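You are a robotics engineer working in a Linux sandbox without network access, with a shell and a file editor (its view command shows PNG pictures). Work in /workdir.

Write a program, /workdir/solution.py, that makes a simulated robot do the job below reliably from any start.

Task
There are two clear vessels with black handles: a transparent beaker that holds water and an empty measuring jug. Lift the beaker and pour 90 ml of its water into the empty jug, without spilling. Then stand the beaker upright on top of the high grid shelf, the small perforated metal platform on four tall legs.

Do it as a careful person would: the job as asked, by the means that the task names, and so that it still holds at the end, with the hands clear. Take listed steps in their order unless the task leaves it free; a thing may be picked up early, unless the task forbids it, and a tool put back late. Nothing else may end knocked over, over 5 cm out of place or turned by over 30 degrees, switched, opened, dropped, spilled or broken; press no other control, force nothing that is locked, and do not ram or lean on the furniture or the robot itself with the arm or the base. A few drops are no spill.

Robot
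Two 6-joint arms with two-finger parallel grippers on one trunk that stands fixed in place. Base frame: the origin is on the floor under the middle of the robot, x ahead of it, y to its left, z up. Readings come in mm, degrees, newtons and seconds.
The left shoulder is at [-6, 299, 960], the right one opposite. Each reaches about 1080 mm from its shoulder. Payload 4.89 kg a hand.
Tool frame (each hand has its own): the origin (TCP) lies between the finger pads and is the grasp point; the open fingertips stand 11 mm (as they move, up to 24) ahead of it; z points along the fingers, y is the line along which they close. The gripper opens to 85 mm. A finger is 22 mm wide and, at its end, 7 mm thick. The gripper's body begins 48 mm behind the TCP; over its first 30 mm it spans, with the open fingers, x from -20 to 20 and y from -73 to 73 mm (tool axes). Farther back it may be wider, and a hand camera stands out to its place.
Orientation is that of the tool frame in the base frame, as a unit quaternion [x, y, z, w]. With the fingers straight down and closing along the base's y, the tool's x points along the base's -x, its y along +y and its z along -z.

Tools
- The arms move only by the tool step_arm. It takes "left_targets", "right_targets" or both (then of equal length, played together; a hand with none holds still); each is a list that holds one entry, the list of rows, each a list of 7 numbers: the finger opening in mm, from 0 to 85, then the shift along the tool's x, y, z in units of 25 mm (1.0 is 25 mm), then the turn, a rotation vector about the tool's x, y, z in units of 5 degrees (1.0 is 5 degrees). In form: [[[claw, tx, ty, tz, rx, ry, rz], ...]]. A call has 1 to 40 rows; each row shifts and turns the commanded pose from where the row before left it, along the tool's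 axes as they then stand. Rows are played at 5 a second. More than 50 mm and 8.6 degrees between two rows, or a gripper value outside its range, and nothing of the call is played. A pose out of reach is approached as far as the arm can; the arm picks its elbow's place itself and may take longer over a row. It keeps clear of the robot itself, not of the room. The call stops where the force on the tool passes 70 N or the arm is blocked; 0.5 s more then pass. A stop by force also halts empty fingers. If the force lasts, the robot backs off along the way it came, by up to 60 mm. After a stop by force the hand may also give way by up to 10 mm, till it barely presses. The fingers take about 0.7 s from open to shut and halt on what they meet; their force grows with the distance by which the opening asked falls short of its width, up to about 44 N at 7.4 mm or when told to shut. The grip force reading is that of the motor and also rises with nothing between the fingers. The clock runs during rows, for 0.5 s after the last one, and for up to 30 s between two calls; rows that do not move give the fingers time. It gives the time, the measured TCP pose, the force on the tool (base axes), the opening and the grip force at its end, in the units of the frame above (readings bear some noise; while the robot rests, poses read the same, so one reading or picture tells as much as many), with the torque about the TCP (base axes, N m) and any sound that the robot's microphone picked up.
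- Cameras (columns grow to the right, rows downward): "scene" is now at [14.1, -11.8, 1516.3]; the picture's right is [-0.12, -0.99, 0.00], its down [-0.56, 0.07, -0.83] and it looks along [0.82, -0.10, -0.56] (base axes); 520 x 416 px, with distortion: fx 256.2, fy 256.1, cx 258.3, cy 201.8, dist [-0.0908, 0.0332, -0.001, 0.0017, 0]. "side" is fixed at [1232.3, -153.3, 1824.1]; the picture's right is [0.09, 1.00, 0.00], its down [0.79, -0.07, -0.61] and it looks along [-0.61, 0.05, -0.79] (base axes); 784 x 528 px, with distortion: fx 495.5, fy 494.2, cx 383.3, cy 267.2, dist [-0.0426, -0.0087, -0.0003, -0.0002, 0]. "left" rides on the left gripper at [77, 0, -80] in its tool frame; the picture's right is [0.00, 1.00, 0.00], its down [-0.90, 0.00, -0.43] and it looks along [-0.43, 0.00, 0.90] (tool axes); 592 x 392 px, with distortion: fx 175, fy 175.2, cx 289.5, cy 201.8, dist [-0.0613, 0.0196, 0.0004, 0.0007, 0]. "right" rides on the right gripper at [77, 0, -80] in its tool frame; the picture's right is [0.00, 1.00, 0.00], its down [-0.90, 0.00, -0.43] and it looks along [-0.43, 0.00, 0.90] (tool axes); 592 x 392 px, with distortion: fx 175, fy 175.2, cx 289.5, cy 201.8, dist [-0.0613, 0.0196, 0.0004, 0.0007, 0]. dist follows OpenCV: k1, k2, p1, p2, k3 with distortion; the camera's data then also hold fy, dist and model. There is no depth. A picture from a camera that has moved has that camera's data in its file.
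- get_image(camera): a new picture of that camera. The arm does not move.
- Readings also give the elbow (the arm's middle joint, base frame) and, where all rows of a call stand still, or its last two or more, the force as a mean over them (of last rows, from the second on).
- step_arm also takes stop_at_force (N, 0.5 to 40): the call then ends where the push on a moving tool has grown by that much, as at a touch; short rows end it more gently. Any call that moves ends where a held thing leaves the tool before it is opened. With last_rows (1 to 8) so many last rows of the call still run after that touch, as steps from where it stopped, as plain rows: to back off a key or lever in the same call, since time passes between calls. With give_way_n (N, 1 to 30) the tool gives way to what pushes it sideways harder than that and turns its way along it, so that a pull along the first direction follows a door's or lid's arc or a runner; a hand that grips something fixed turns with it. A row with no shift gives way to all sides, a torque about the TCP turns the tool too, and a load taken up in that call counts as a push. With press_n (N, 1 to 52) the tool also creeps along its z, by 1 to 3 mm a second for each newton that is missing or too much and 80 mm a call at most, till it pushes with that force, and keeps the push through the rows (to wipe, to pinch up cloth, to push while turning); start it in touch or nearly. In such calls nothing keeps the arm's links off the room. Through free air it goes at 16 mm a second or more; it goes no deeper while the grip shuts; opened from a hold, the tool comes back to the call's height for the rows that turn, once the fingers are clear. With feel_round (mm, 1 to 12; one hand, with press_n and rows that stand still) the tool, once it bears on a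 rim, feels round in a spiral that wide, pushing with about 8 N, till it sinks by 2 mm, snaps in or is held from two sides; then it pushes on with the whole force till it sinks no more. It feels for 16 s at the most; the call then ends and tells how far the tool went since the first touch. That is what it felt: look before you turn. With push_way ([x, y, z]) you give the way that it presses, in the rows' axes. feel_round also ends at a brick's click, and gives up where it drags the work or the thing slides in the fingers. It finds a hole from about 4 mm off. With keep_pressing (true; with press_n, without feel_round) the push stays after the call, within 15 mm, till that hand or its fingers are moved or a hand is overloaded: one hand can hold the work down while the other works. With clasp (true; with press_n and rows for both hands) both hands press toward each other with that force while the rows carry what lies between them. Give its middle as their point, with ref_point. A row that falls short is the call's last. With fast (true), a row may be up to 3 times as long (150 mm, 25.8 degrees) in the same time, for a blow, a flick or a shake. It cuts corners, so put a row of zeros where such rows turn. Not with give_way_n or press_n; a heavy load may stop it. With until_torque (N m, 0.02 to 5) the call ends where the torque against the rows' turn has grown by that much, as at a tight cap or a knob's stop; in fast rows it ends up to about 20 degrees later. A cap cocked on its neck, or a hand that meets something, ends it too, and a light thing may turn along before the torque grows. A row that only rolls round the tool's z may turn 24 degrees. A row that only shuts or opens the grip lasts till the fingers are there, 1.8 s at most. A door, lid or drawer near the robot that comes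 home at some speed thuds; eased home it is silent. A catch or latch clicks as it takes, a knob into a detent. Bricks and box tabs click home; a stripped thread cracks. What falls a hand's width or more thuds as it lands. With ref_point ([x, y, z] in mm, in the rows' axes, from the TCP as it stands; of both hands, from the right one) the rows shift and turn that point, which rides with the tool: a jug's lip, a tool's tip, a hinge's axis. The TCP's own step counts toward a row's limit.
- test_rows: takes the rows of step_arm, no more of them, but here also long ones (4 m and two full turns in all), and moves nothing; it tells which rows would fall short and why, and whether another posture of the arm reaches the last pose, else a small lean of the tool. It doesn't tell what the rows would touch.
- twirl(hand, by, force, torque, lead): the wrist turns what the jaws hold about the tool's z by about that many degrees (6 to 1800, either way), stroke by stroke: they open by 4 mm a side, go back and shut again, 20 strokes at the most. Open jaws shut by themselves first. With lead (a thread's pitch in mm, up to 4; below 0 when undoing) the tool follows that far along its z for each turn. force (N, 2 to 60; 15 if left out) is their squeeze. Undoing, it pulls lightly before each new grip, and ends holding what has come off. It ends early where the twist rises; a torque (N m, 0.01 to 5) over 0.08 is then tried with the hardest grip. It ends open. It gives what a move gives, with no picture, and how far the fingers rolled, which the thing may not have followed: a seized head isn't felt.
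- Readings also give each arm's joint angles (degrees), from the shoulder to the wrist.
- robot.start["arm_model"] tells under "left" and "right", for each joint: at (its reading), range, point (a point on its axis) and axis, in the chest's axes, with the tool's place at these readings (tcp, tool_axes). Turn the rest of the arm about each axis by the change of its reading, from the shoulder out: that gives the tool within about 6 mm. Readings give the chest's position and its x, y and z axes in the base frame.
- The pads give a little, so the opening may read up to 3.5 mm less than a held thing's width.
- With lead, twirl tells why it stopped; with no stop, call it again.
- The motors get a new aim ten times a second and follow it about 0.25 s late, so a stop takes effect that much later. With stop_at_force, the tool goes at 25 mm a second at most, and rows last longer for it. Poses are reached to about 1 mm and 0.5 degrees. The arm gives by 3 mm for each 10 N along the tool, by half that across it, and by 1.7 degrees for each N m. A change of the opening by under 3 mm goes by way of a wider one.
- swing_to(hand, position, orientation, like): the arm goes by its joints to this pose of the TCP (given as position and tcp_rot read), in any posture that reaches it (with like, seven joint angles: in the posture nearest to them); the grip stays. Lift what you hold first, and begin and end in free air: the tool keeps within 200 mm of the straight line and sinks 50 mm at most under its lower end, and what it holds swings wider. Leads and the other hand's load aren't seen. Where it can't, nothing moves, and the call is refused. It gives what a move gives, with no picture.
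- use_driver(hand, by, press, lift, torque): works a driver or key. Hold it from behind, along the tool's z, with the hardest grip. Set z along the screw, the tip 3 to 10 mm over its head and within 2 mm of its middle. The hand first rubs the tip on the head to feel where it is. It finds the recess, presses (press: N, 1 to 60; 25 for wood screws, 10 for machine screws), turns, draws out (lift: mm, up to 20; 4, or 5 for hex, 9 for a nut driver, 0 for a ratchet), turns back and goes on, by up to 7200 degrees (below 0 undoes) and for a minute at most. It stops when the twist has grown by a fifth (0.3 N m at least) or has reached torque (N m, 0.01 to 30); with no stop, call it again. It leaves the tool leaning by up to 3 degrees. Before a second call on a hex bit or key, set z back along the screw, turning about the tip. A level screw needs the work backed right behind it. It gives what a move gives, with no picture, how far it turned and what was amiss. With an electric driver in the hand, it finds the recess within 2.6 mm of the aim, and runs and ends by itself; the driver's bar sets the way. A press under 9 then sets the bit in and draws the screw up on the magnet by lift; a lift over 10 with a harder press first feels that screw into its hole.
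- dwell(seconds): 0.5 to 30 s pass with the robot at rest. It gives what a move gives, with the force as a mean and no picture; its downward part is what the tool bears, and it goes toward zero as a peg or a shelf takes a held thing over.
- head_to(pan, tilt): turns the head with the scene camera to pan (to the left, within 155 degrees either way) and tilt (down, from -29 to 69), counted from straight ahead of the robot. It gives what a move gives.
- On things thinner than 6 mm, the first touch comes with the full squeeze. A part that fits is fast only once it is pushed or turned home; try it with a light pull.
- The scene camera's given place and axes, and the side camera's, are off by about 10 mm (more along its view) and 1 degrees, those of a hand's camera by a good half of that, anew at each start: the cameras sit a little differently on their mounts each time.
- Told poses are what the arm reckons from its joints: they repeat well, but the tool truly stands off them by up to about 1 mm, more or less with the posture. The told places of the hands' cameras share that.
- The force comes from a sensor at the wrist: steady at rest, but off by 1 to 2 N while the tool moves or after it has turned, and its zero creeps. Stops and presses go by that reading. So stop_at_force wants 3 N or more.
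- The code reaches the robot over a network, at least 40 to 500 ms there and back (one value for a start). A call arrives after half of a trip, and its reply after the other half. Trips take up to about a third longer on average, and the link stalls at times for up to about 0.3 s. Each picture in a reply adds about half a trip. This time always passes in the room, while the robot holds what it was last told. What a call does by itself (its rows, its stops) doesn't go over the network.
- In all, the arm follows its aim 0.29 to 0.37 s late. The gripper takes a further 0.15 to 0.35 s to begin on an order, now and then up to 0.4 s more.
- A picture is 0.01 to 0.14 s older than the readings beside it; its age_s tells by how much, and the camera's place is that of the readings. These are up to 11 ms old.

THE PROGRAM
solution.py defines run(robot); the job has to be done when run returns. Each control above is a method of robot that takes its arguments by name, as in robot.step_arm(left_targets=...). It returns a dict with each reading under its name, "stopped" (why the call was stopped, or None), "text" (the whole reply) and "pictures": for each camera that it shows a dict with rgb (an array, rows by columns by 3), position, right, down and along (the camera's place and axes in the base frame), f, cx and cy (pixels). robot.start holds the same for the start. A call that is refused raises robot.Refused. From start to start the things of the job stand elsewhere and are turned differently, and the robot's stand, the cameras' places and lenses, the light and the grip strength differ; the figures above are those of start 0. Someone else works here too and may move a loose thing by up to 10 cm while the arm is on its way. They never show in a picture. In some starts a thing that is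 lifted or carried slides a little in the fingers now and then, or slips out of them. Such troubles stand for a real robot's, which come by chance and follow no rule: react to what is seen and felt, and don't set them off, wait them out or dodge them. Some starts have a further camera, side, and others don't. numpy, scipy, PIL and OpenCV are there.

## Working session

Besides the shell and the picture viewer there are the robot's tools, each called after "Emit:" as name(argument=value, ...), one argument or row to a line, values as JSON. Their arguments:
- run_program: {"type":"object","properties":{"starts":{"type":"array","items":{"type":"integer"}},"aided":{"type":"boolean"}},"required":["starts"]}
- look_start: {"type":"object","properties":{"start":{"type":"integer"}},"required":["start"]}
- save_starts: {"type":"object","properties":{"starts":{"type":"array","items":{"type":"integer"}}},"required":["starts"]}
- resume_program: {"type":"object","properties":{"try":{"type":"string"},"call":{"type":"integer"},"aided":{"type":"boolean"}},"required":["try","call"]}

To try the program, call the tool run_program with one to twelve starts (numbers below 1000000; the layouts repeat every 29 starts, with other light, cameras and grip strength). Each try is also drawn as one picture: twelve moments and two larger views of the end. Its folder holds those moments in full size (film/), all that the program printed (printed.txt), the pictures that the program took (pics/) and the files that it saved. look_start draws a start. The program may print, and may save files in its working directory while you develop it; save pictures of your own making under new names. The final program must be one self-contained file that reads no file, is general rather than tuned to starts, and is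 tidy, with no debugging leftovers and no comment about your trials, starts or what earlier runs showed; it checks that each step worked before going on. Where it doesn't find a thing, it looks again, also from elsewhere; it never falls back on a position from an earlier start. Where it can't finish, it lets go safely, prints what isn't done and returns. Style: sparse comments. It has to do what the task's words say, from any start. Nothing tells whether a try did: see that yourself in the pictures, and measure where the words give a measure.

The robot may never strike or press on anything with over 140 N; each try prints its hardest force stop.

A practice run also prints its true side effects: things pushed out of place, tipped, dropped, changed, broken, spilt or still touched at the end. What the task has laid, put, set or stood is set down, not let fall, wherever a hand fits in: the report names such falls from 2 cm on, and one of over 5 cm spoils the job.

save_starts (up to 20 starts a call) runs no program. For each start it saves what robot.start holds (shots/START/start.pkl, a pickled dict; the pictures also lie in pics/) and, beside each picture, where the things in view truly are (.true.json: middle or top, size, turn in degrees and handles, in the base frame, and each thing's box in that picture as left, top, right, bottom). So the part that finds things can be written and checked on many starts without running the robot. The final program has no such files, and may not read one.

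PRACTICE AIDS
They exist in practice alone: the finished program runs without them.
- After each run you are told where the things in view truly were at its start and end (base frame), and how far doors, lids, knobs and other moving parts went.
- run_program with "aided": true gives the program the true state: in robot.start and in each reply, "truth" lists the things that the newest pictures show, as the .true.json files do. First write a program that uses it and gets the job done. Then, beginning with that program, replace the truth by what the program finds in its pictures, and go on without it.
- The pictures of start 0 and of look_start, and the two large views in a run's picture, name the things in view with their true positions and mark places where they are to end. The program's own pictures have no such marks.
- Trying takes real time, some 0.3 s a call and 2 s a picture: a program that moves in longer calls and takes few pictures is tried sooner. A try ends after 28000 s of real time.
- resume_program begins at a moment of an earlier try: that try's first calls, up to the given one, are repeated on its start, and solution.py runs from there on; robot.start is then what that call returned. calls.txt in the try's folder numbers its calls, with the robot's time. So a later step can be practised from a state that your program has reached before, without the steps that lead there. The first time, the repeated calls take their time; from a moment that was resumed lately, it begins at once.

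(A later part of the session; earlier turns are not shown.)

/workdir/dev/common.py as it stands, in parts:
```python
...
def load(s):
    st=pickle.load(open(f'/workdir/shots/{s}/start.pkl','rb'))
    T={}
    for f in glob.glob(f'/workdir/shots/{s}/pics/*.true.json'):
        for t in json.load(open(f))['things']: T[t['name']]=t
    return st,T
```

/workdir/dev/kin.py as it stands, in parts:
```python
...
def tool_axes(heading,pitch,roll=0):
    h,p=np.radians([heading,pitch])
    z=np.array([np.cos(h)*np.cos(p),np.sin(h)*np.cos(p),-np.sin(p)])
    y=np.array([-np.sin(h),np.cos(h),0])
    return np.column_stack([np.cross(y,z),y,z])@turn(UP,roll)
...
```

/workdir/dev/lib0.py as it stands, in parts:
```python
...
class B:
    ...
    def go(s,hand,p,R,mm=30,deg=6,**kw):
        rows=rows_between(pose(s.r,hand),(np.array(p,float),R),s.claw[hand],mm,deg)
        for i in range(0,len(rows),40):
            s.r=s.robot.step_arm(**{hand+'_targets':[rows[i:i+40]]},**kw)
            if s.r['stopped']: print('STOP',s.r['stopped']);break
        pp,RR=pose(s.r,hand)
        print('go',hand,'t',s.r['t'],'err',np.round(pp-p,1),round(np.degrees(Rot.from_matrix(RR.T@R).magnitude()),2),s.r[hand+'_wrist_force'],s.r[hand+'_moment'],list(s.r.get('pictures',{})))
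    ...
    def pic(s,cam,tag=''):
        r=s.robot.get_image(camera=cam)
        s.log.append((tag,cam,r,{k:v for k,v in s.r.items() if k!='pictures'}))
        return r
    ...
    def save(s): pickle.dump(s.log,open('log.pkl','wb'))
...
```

View /workdir/dev/m.png

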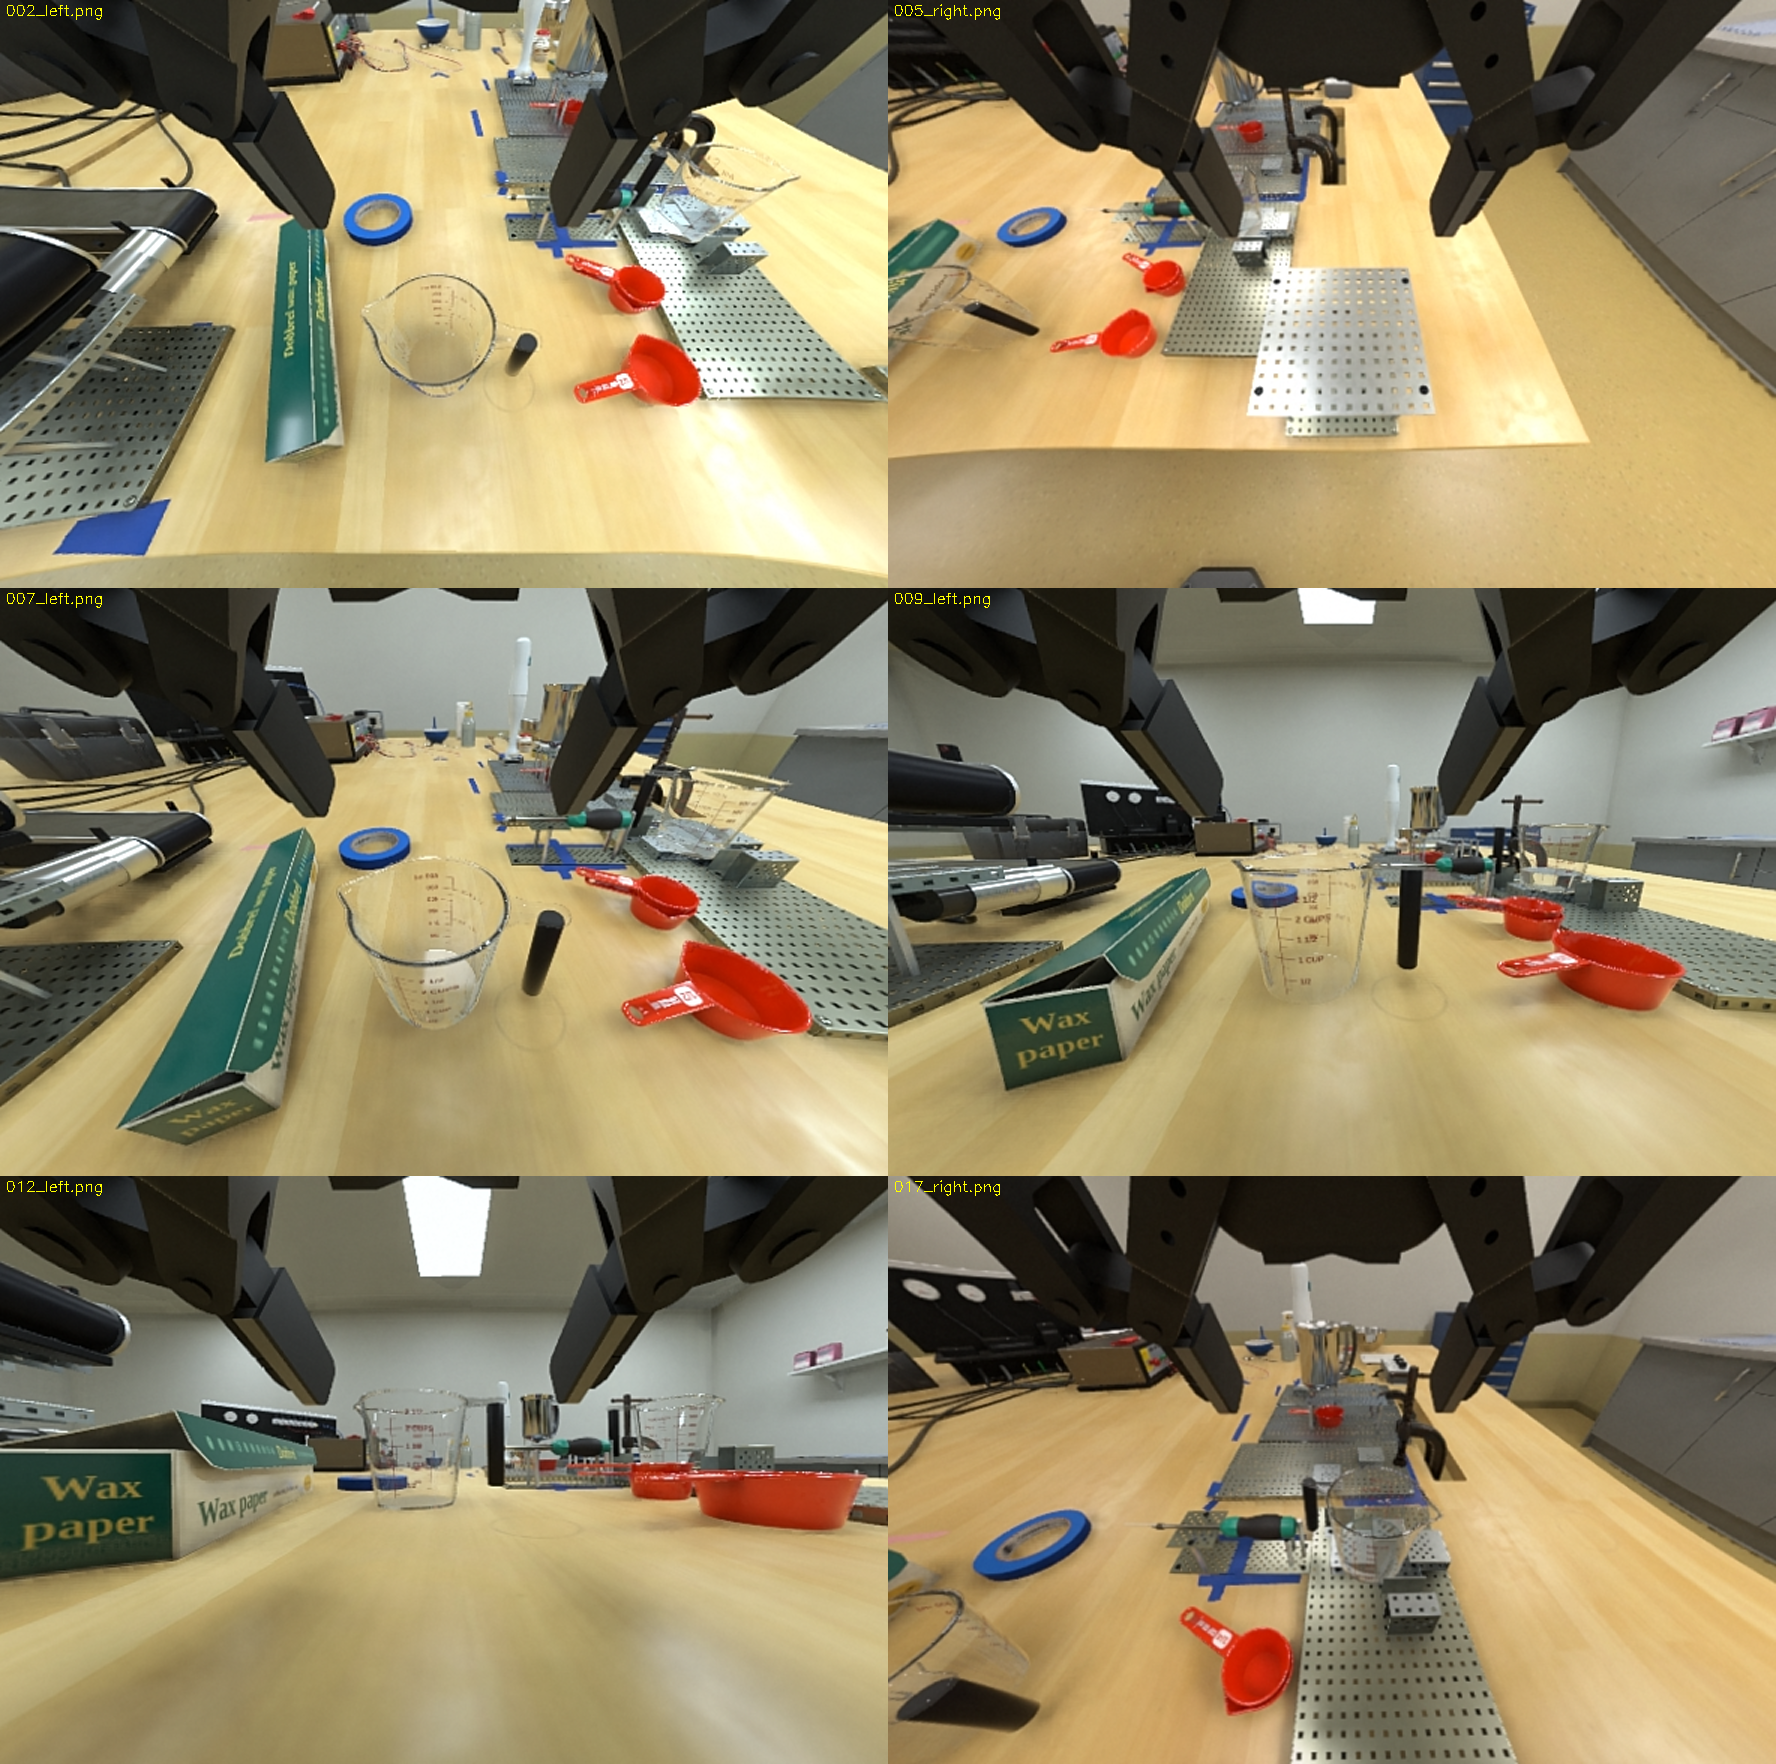

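View /workdir/dev/m2.png

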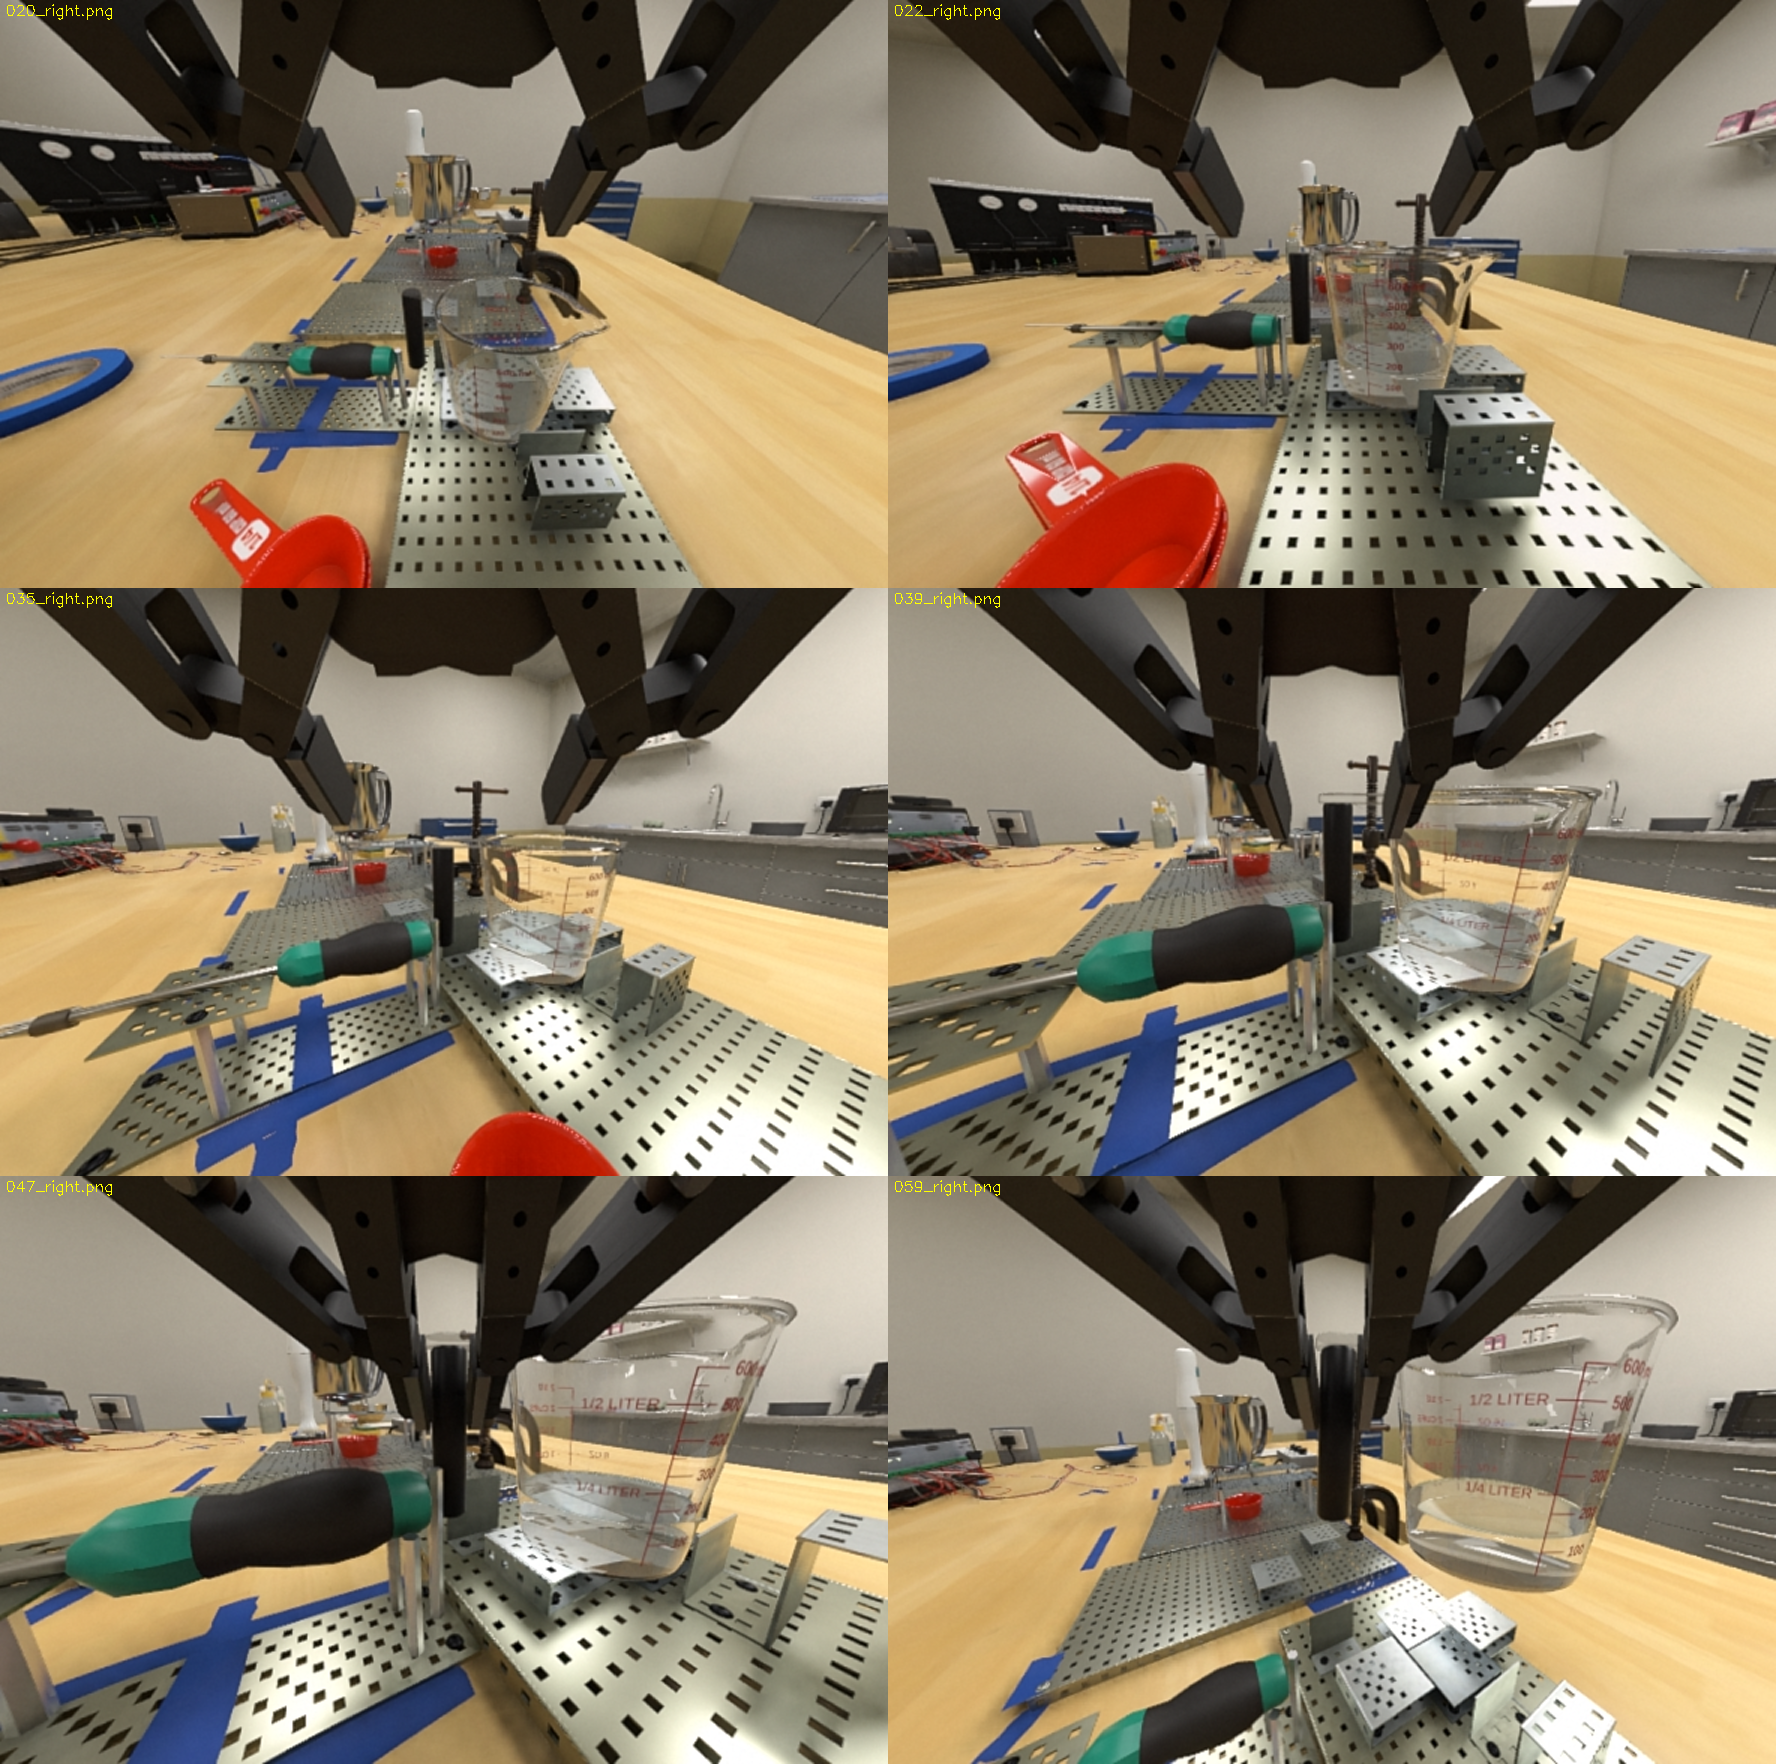

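```bash
cd /workdir; python3 -c "
import cv2,numpy as np,pickle
L=pickle.load(open('runs/003_start0/log.pkl','rb'))
for tag,cam,r,st in L:
    print(tag,cam,[(t['name'][:6],t['centre'],t['yaw'],t['tilt'],t.get('handles')) for t in r['truth'] if 'beaker' in t['name'] or 'jug' in t['name']])
print(L[-1][2]['truth'])
a=cv2.imread('runs/003_start0/pics/043_side.png')[300:528,260:540]
b=cv2.imread('runs/003_start0/pics/042_right.png')[::-1,::-1][40:268,240:520]
c=cv2.imread('runs/003_start0/pics/059_right.png')[::-1,::-1][60:288,270:550]
d=cv2.imread('runs/003_start0/pics/009_left.png')[::-1,::-1][170:284,220:360]
f=lambda i:cv2.resize(i,(840,684),interpolation=cv2.INTER_CUBIC)
cv2.imwrite('dev/m.png',np.vstack([np.hstack([f(a),f(b)]),np.hstack([f(c),f(d)])]))
"
```

```text
jug1 left [('transp', [943.0, -181.0, 946.0], -113.0, 0, [[971.0, -113.0, 959.0]]), ('cloudy', [716.0, 191.0, 915.0], 79.0, 0, [[703.0, 119.0, 928.0]])]
shelf right [('transp', [943.0, -181.0, 946.0], -113.0, 0, [[971.0, -113.0, 959.0]]), ('cloudy', [716.0, 191.0, 915.0], 79.0, 0, [[703.0, 119.0, 928.0]])]
jug2 left [('transp', [943.0, -181.0, 946.0], -113.0, 0, [[971.0, -113.0, 959.0]]), ('cloudy', [716.0, 191.0, 915.0], 79.0, 0, [[703.0, 119.0, 928.0]])]
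jug3 left [('transp', [943.0, -181.0, 946.0], -113.0, 0, [[971.0, -113.0, 959.0]]), ('cloudy', [716.0, 191.0, 915.0], 79.0, 0, [[703.0, 119.0, 928.0]])]
jug4 left [('transp', [943.0, -181.0, 946.0], -113.0, 0, [[971.0, -113.0, 959.0]]), ('cloudy', [791.0, 205.0, 915.0], 81.0, 0, [[780.0, 133.0, 928.0]])]
bk1 right [('transp', [943.0, -181.0, 946.0], -113.0, 0, [[971.0, -113.0, 959.0]]), ('cloudy', [791.0, 205.0, 915.0], 81.0, 0, [[780.0, 133.0, 928.0]])]
bk2 right [('transp', [943.0, -181.0, 946.0], -113.0, 0, [[971.0, -113.0, 959.0]]), ('cloudy', [791.0, 205.0, 915.0], 81.0, 0, [[780.0, 133.0, 928.0]])]
bk3 right [('transp', [943.0, -181.0, 946.0], -113.0, 0, [[971.0, -113.0, 959.0]]), ('cloudy', [791.0, 205.0, 915.0], 81.0, 0, [[780.0, 133.0, 928.0]])]
bk4 right [('transp', [943.0, -181.0, 946.0], -113.0, 0, [[971.0, -113.0, 959.0]]), ('cloudy', [791.0, 205.0, 915.0], 81.0, 0, [[780.0, 133.0, 928.0]])]
pre1 right [('transp', [943.0, -181.0, 946.0], -113.0, 0, [[971.0, -113.0, 959.0]]), ('cloudy', [791.0, 205.0, 915.0], 81.0, 0, [[780.0, 133.0, 928.0]])]
pre2 right [('transp', [943.0, -181.0, 946.0], -113.0, 0, [[971.0, -113.0, 959.0]]), ('cloudy', [791.0, 205.0, 915.0], 81.0, 0, [[780.0, 133.0, 928.0]])]
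 side [('transp', [943.0, -181.0, 946.0], -113.0, 0, [[971.0, -113.0, 959.0]]), ('cloudy', [791.0, 205.0, 915.0], 81.0, 0, [[780.0, 133.0, 928.0]])]
pre3 right [('transp', [944.0, -182.0, 946.0], -113.0, 0, [[973.0, -115.0, 959.0]]), ('cloudy', [791.0, 205.0, 915.0], 81.0, 0, [[780.0, 133.0, 928.0]])]
 side [('transp', [944.0, -182.0, 946.0], -113.0, 0, [[973.0, -115.0, 959.0]]), ('cloudy', [791.0, 205.0, 915.0], 81.0, 0, [[780.0, 133.0, 928.0]])]
held right [('transp', [944.0, -181.0, 946.0], -113.0, 0, [[973.0, -114.0, 959.0]]), ('cloudy', [791.0, 205.0, 915.0], 81.0, 0, [[780.0, 133.0, 928.0]])]
lift right [('transp', [960.0, -189.0, 955.0], -114.0, 6, [[991.0, -123.0, 971.0]]), ('cloudy', [791.0, 205.0, 915.0], 81.0, 0, [[780.0, 133.0, 928.0]])]
 side [('transp', [961.0, -188.0, 955.0], -114.0, 6, [[991.0, -123.0, 971.0]]), ('cloudy', [791.0, 205.0, 915.0], 81.0, 0, [[780.0, 133.0, 928.0]])]
lift2 right [('transp', [910.0, -189.0, 1075.0], -114.0, 6, [[940.0, -123.0, 1091.0]]), ('cloudy', [791.0, 205.0, 915.0], 81.0, 0, [[780.0, 133.0, 928.0]])]
 side [('transp', [910.0, -189.0, 1075.0], -114.0, 6, [[940.0, -123.0, 1091.0]]), ('cloudy', [791.0, 205.0, 915.0], 81.0, 0, [[780.0, 133.0, 928.0]])]
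 scene [('transp', [910.0, -189.0, 1075.0], -114.0, 6, [[940.0, -123.0, 1091.0]]), ('cloudy', [791.0, 205.0, 915.0], 81.0, 0, [[780.0, 133.0, 928.0]])]
[{'name': 'transparent beaker', 'centre': [910.0, -189.0, 1075.0], 'size': [169.0, 113.0, 110.0], 'yaw': -114.0, 'tilt': 6, 'foot_top_z': [1011.0, 1139.0], 'handles': [[940.0, -123.0, 1091.0]]}, {'name': 'cloudy measuring jug', 'centre': [791.0, 205.0, 915.0], 'size': [169.0, 113.0, 110.0], 'yaw': 81.0, 'tilt': 0, 'foot_top_z': [860.0, 970.0], 'handles': [[780.0, 133.0, 928.0]]}, {'name': 'high grid shelf', 'top': [631.0, -402.0, 1041.0], 'size': [152.0, 152.0], 'yaw': 0.0}, {'name': 'screwdriver', 'centre': [958.0, 25.0, 928.0], 'size': [36.0, 236.0, 36.0], 'yaw': 0.0, 'tilt': 0, 'foot_top_z': [910.0, 946.0]}, {'name': 'measuring cup', 'centre': [828.0, -37.0, 882.0], 'size': [137.0, 61.0, 37.0], 'yaw': 63.0, 'tilt': 0, 'foot_top_z': [864.0, 901.0]}, {'name': 'measuring cup', 'centre': [821.0, -42.0, 875.0], 'size': [125.0, 73.0, 31.0], 'yaw': 63.0, 'tilt': 0, 'foot_top_z': [860.0, 891.0]}, {'name': 'upright clamp handle', 'centre': [1181.0, -293.0, 1062.0], 'moves': 'slides', 'axis': [-0.1, -1.0, 0.0], 'now': 0.0, 'shut_open': [0.0, -43.0]}, {'name': 'measuring cup', 'centre': [691.0, -17.0, 877.0], 'size': [151.0, 83.0, 35.0], 'yaw': 103.0, 'tilt': 0, 'foot_top_z': [860.0, 895.0]}, {'name': 'upright clamp screw', 'centre': [1182.0, -282.0, 986.0], 'handles': [[1178.0, -317.0, 1062.0]], 'moves': 'turns', 'axis': [0.0, 0.0, 1.0], 'pivot': [1182.0, -282.0, 1015.0], 'now': 7.3, 'shut_open': [0.0, 3700.0]}, {'name': 'upright clamp pad', 'centre': [1182.0, -282.0, 882.0], 'moves': 'slides', 'axis': [0.0, 0.0, 1.0], 'now': 0.1, 'shut_open': [-58.0, 42.0]}, {'name': 'wax paper box lid', 'centre': [772.0, 370.0, 919.0], 'handles':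 [[779.0, 349.0, 906.0]], 'moves': 'turns', 'axis': [-0.95, -0.32, 0.0], 'pivot': [760.0, 406.0, 913.0], 'now': 18.6, 'shut_open': [0.0, 130.0]}, {'name': 'upright clamp', 'centre': [1182.0, -321.0, 872.0], 'size': [28.0, 112.0, 190.0], 'yaw': 1.0, 'tilt': 0, 'foot_top_z': [777.0, 967.0]}, {'name': 'wax paper roll', 'centre': [768.0, 384.0, 883.0], 'size': [302.0, 38.0, 38.0], 'yaw': 18.0, 'tilt': 7, 'foot_top_z': [862.0, 904.0]}, {'name': 'wax paper box', 'centre': [769.0, 382.0, 886.0], 'size': [322.0, 52.0, 52.0], 'yaw': 18.0, 'tilt': 0, 'foot_top_z': [860.0, 912.0]}]
```

View /workdir/dev/m.png

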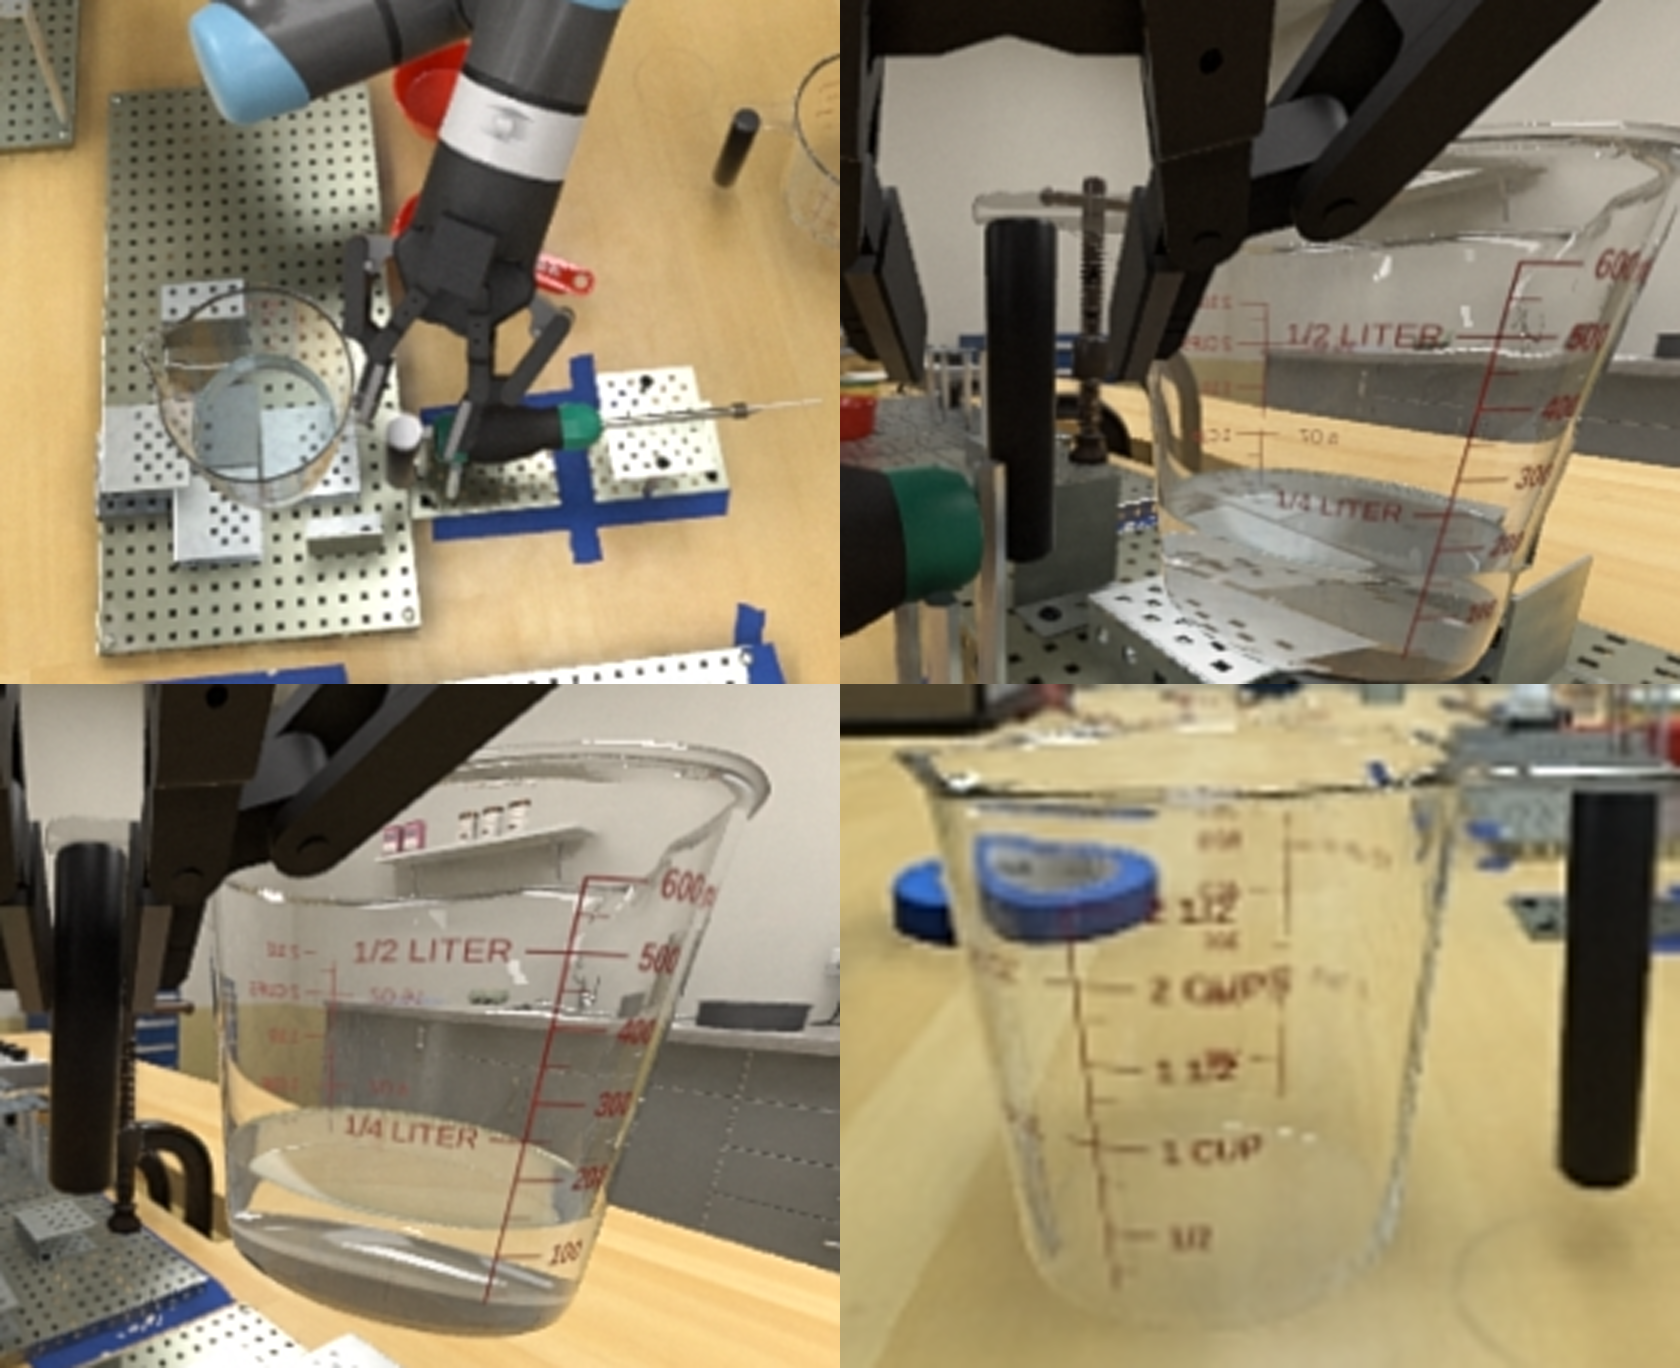

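```bash
cd /workdir; cat > dev/e2.py <<'E'
def look(target,heading,dist,z,campitch,roll=0):
    h=np.radians(heading)
    eye=np.array([target[0]-dist*np.cos(h),target[1]-dist*np.sin(h),z])
    R=tool_axes(heading,campitch+25.6,roll)
    return eye-R@[77,0,-80],R
def jugc(tr):
    t=[t for t in tr if 'jug' in t['name']][0]
    y=np.radians(t['yaw'])
    return np.array(t['centre'])+13*np.array([np.cos(y),np.sin(y),0])
def run(robot):
    b=B(robot)
    J=jugc(robot.start['truth'])
    b.go('right',[350,-500,1300],tool_axes(0,90))
    for i,v in enumerate([(0,200,1250,55,0),(-40,200,1250,50,0),(40,200,1230,50,0),(-80,60,1220,75,0),(0,40,1200,80,0),(80,60,1200,75,0),(0,200,1150,40,35),(0,200,1150,40,-35),
          (0,60,1110,60,0),(-60,60,1110,60,0),(60,60,1110,60,0),(30,150,1060,30,0),(0,150,1060,30,0),(-30,150,1060,30,0),(-60,150,1060,30,0),
          (-60,195,1010,20,0),(-30,195,990,15,0),(0,195,975,12,0),(30,195,975,12,0),(55,195,975,15,0),(30,195,925,5,0),(15,195,900,0,0),(0,195,900,0,0),(-15,195,910,5,0),(0,195,1050,20,0)]):
        b.go('left',*look(J,*v))
        r=b.pic('left',f'v{i}')
        J=jugc(r['truth']); print(J)
    b.save()
E
cat dev/kin.py dev/lib0.py dev/e2.py > solution.py
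```

```text
(no output)
```

Emit:
run_program(
  starts=[28,2],
  aided=true,
)

```text
start 28: the program ran to its end; ended at 105 s after 51 calls; force stops 0; side effects: none; picture: runs/004_start28/film.png
truly, at the start (base frame, mm): transparent beaker middle [943.0, -131.0, 946.0], turned -113.0 degrees; cloudy measuring jug middle [594.0, 248.0, 915.0], turned -98.0 degrees; high grid shelf top [631.0, -352.0, 1041.0], turned 0.0 degrees
truly, at the end (base frame, mm): transparent beaker middle [943.0, -131.0, 946.0], turned -113.0 degrees; cloudy measuring jug middle [594.0, 248.0, 915.0], turned -98.0 degrees; high grid shelf top [631.0, -352.0, 1041.0], turned 0.0 degrees; measuring cup middle [691.0, 33.0, 877.0], turned 103.0 degrees; wax paper box lid middle [772.0, 420.0, 919.0], turned to 18.6 degrees (shut 0.0, open 130.0); wax paper roll middle [768.0, 434.0, 883.0], turned 18.0 degrees; wax paper box middle [769.0, 432.0, 886.0], turned 18.0 degrees; measuring cup middle [828.0, 13.0, 882.0], turned 63.0 degrees; measuring cup middle [821.0, 8.0, 875.0], turned 63.0 degrees
truly, parts that move: wax paper box lid turns from 0 (shut) to 130 (open) degrees: 18.6 at the start, 18.6 to 18.6 on the way, 18.6 at the end
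.13, -0.1, 0.05] []
[592.19074969 235.12651511 915.        ]
go left t 35.8 err [ 0.1 -0.1  0.4] 0.21 [3.9, 1.2, 1.8] [-0.14, 0.52, -0.12] []
[592.19074969 235.12651511 915.        ]
go left t 43.4 err [-0.3 -0.6 -0.5] 0.17 [-1.3, -0.9, -0.6] [0.11, -0.19, 0.05] []
[592.19074969 235.12651511 915.        ]
go left t 48.5 err [0.2 0.5 0.5] 0.45 [1.0, -0.1, 1.7] [-0.03, 0.23, 0.0] []
[592.19074969 235.12651511 915.        ]
go left t 52.1 err [-0.3 -0.  -0.3] 0.4 [-1.0, 0.8, -0.2] [-0.12, -0.12, 0.01] []
[592.19074969 235.12651511 915.        ]
go left t 56.9 err [0.2 0.1 0.2] 0.41 [-2.5, -0.5, -2.7] [0.08, -0.37, 0.07] []
[592.19074969 235.12651511 915.        ]
go left t 64.6 err [ 0.3  0.1 -0. ] 0.21 [2.5, 1.0, 2.3] [-0.2, 0.35, -0.01] []
[592.19074969 235.12651511 915.        ]
go left t 68.3 err [ 0.  -0.1  0.1] 0.16 [0.9, 0.8, 1.5] [-0.19, 0.23, -0.04] []
[592.19074969 235.12651511 915.        ]
go left t 71.4 err [-0.2 -0.2  0. ] 0.15 [-0.4, -0.6, 0.9] [0.03, 0.03, 0.05] []
[592.19074969 235.12651511 915.        ]
go left t 74.5 err [-0.6  0.2  0. ] 0.27 [-2.9, -0.8, -0.5] [0.05, -0.38, 0.19] []
[592.19074969 235.12651511 915.        ]
go left t 77.7 err [0.1 0.1 0.1] 0.24 [-2.9, -0.7, -2.2] [-0.08, -0.44, 0.25] []
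[592.19074969 235.12651511 915.        ]
go left t 79.8 err [ 0.3  0.  -0. ] 0.42 [-3.4, -1.1, -1.4] [-0.02, -0.42, 0.41] []
[592.19074969 235.12651511 915.        ]
go left t 82.9 err [-0.6  0.4 -0.3] 0.6 [-1.6, -0.5, -0.6] [-0.01, -0.2, 0.15] []
[592.19074969 235.12651511 915.        ]
go left t 86.0 err [ 0.  -0.1 -0.6] 0.42 [-0.4, 0.0, 2.2] [-0.04, 0.23, 0.01] []
[592.19074969 235.12651511 915.        ]
go left t 89.2 err [ 0.2 -0.   0.3] 0.18 [1.4, 0.0, 2.6] [-0.21, 0.39, 0.05] []
[592.19074969 235.12651511 915.        ]
go left t 92.1 err [ 0.3  0.4 -0. ] 0.19 [2.3, 0.6, 2.6] [-0.34, 0.4, 0.12] []
[592.19074969 235.12651511 915.        ]
go left t 95.0 err [-0.1 -0.5  0.2] 0.26 [2.2, -0.3, 2.0] [-0.15, 0.37, 0.14] []
[592.19074969 235.12651511 915.        ]
go left t 97.3 err [ 0.1 -0.2 -0.2] 0.09 [1.1, -0.5, 1.8] [-0.07, 0.31, 0.09] []
[592.19074969 235.12651511 915.        ]
go left t 99.6 err [0.1 0.7 0.1] 0.27 [-0.2, -0.5, 1.2] [-0.02, 0.15, 0.07] []
[592.19074969 235.12651511 915.        ]
go left t 102.0 err [-0.6 -0.3  0.1] 0.41 [-1.0, -1.9, 0.7] [0.11, 0.01, 0.27] []
[592.19074969 235.12651511 915.        ]
go left t 104.7 err [ 0.7  0.1 -0.3] 0.42 [0.1, -1.0, 0.5] [0.06, 0.07, 0.08] []
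[592.19074969 235.12651511 915.        ]

start 2: the program ran to its end; ended at 96 s after 51 calls; force stops 0; side effects: cloudy jug tipped; cloudy jug was pushed out of place; picture: runs/004_start2/film.png
truly, at the start (base frame, mm): transparent beaker middle [943.0, -81.0, 946.0], turned -113.0 degrees; cloudy measuring jug middle [631.0, 281.0, 915.0], turned 67.0 degrees; high grid shelf top [631.0, -302.0, 1041.0], turned 0.0 degrees
truly, at the end (base frame, mm): transparent beaker middle [943.0, -81.0, 946.0], turned -113.0 degrees; cloudy measuring jug middle [570.0, 301.0, 904.0], turned 105.0 degrees; high grid shelf top [631.0, -302.0, 1041.0], turned 0.0 degrees; wax paper box lid middle [772.0, 470.0, 919.0], turned to 18.6 degrees (shut 0.0, open 130.0); wax paper roll middle [768.0, 484.0, 883.0], turned 18.0 degrees; wax paper box middle [769.0, 482.0, 886.0], turned 18.0 degrees; measuring cup middle [691.0, 83.0, 877.0], turned 103.0 degrees
truly, parts that move: wax paper box lid turns from 0 (shut) to 130 (open) degrees: 18.6 at the start, 18.6 to 18.6 on the way, 18.6 at the end
01, 0.01] []
[636.07950467 292.96656309 915.        ]
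go left t 34.0 err [ 0.1 -0.3  0.2] 0.15 [0.9, -1.6, -1.9] [0.11, 0.15, 0.03] []
[636.07950467 292.96656309 915.        ]
go left t 41.1 err [-0.1 -0.1 -0.2] 0.33 [-0.3, 1.9, 1.6] [-0.23, 0.03, -0.14] []
[636.07950467 292.96656309 915.        ]
go left t 45.9 err [ 0.6  0.8 -0.2] 0.31 [0.1, -0.5, 0.6] [0.01, 0.02, 0.06] []
[636.07950467 292.96656309 915.        ]
go left t 49.2 err [-1.  -0.4 -0.7] 0.2 [-0.6, 0.5, 0.0] [-0.08, -0.1, 0.01] []
[636.07950467 292.96656309 915.        ]
go left t 53.6 err [ 0.1 -0.4 -0.1] 0.27 [-1.2, 1.5, 1.4] [-0.14, -0.17, -0.03] []
[636.07950467 292.96656309 915.        ]
go left t 61.0 err [-0.2  0.5  0.8] 0.32 [0.8, -0.8, -1.2] [0.06, 0.1, 0.05] []
[636.07950467 292.96656309 915.        ]
go left t 64.4 err [ 0.1 -0.5  0.3] 0.52 [0.1, 0.7, 0.9] [-0.18, 0.05, -0.02] []
[636.07950467 292.96656309 915.        ]
go left t 67.1 err [ 0.8 -0.2 -0.6] 0.42 [-0.3, 0.8, 1.5] [-0.13, 0.05, -0.06] []
[636.07950467 292.96656309 915.        ]
go left t 69.9 err [-0.5  0.5 -0.1] 0.34 [-1.2, 1.2, 2.0] [-0.09, -0.06, -0.06] []
[636.07950467 292.96656309 915.        ]
go left t 72.7 err [-0.  -0.4 -0.2] 0.31 [-1.6, 1.4, 2.5] [0.02, -0.14, 0.01] []
[636.07950467 292.96656309 915.        ]
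go left t 74.5 err [0.  0.1 0.3] 0.18 [-1.2, 0.7, 3.0] [0.19, -0.03, 0.03] []
[636.07950467 292.96656309 915.        ]
go left t 77.2 err [-0.3 -0.2 -0.2] 0.29 [-1.2, 1.2, 2.8] [0.01, 0.11, -0.08] []
[636.07950467 292.96656309 915.        ]
go left t 80.0 err [ 0.2  0.1 -0.2] 0.17 [-0.7, 1.7, 2.0] [-0.21, 0.12, -0.19] []
[636.07950467 292.96656309 915.        ]
go left t 82.8 err [ 0.  -0.6  0.2] 0.21 [0.0, 1.5, 1.5] [-0.29, 0.11, -0.12] []
[636.07950467 292.96656309 915.        ]
go left t 85.3 err [ 0.3  0.5 -0.1] 0.22 [0.4, 1.4, 0.9] [-0.29, 0.07, 0.0] []
[628.90683416 296.96833265 916.        ]
go left t 87.9 err [-0.7 -0.1  0. ] 0.23 [0.1, 2.1, 1.0] [-0.34, 0.11, -0.19] []
[566.41671437 313.49640205 904.        ]
go left t 90.1 err [ 0.1  0.4 -0.7] 0.25 [-0.2, 2.1, 2.5] [-0.28, 0.23, -0.27] []
[566.63535241 313.55703574 904.        ]
go left t 92.0 err [ 0.8 -3.2  0. ] 1.96 [-0.4, 1.6, 2.7] [-0.18, 0.26, -0.21] []
[566.63535241 313.55703574 904.        ]
go left t 93.8 err [ -4.8 -25.7  -0.6] 17.6 [-0.8, 1.8, 2.7] [-0.19, 0.24, -0.24] []
[566.63535241 313.55703574 904.        ]
go left t 96.1 err [-0.5 -0.5  0.3] 0.72 [-0.7, 1.5, 1.6] [-0.19, 0.06, -0.17] []
[566.63535241 313.55703574 904.        ]
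```

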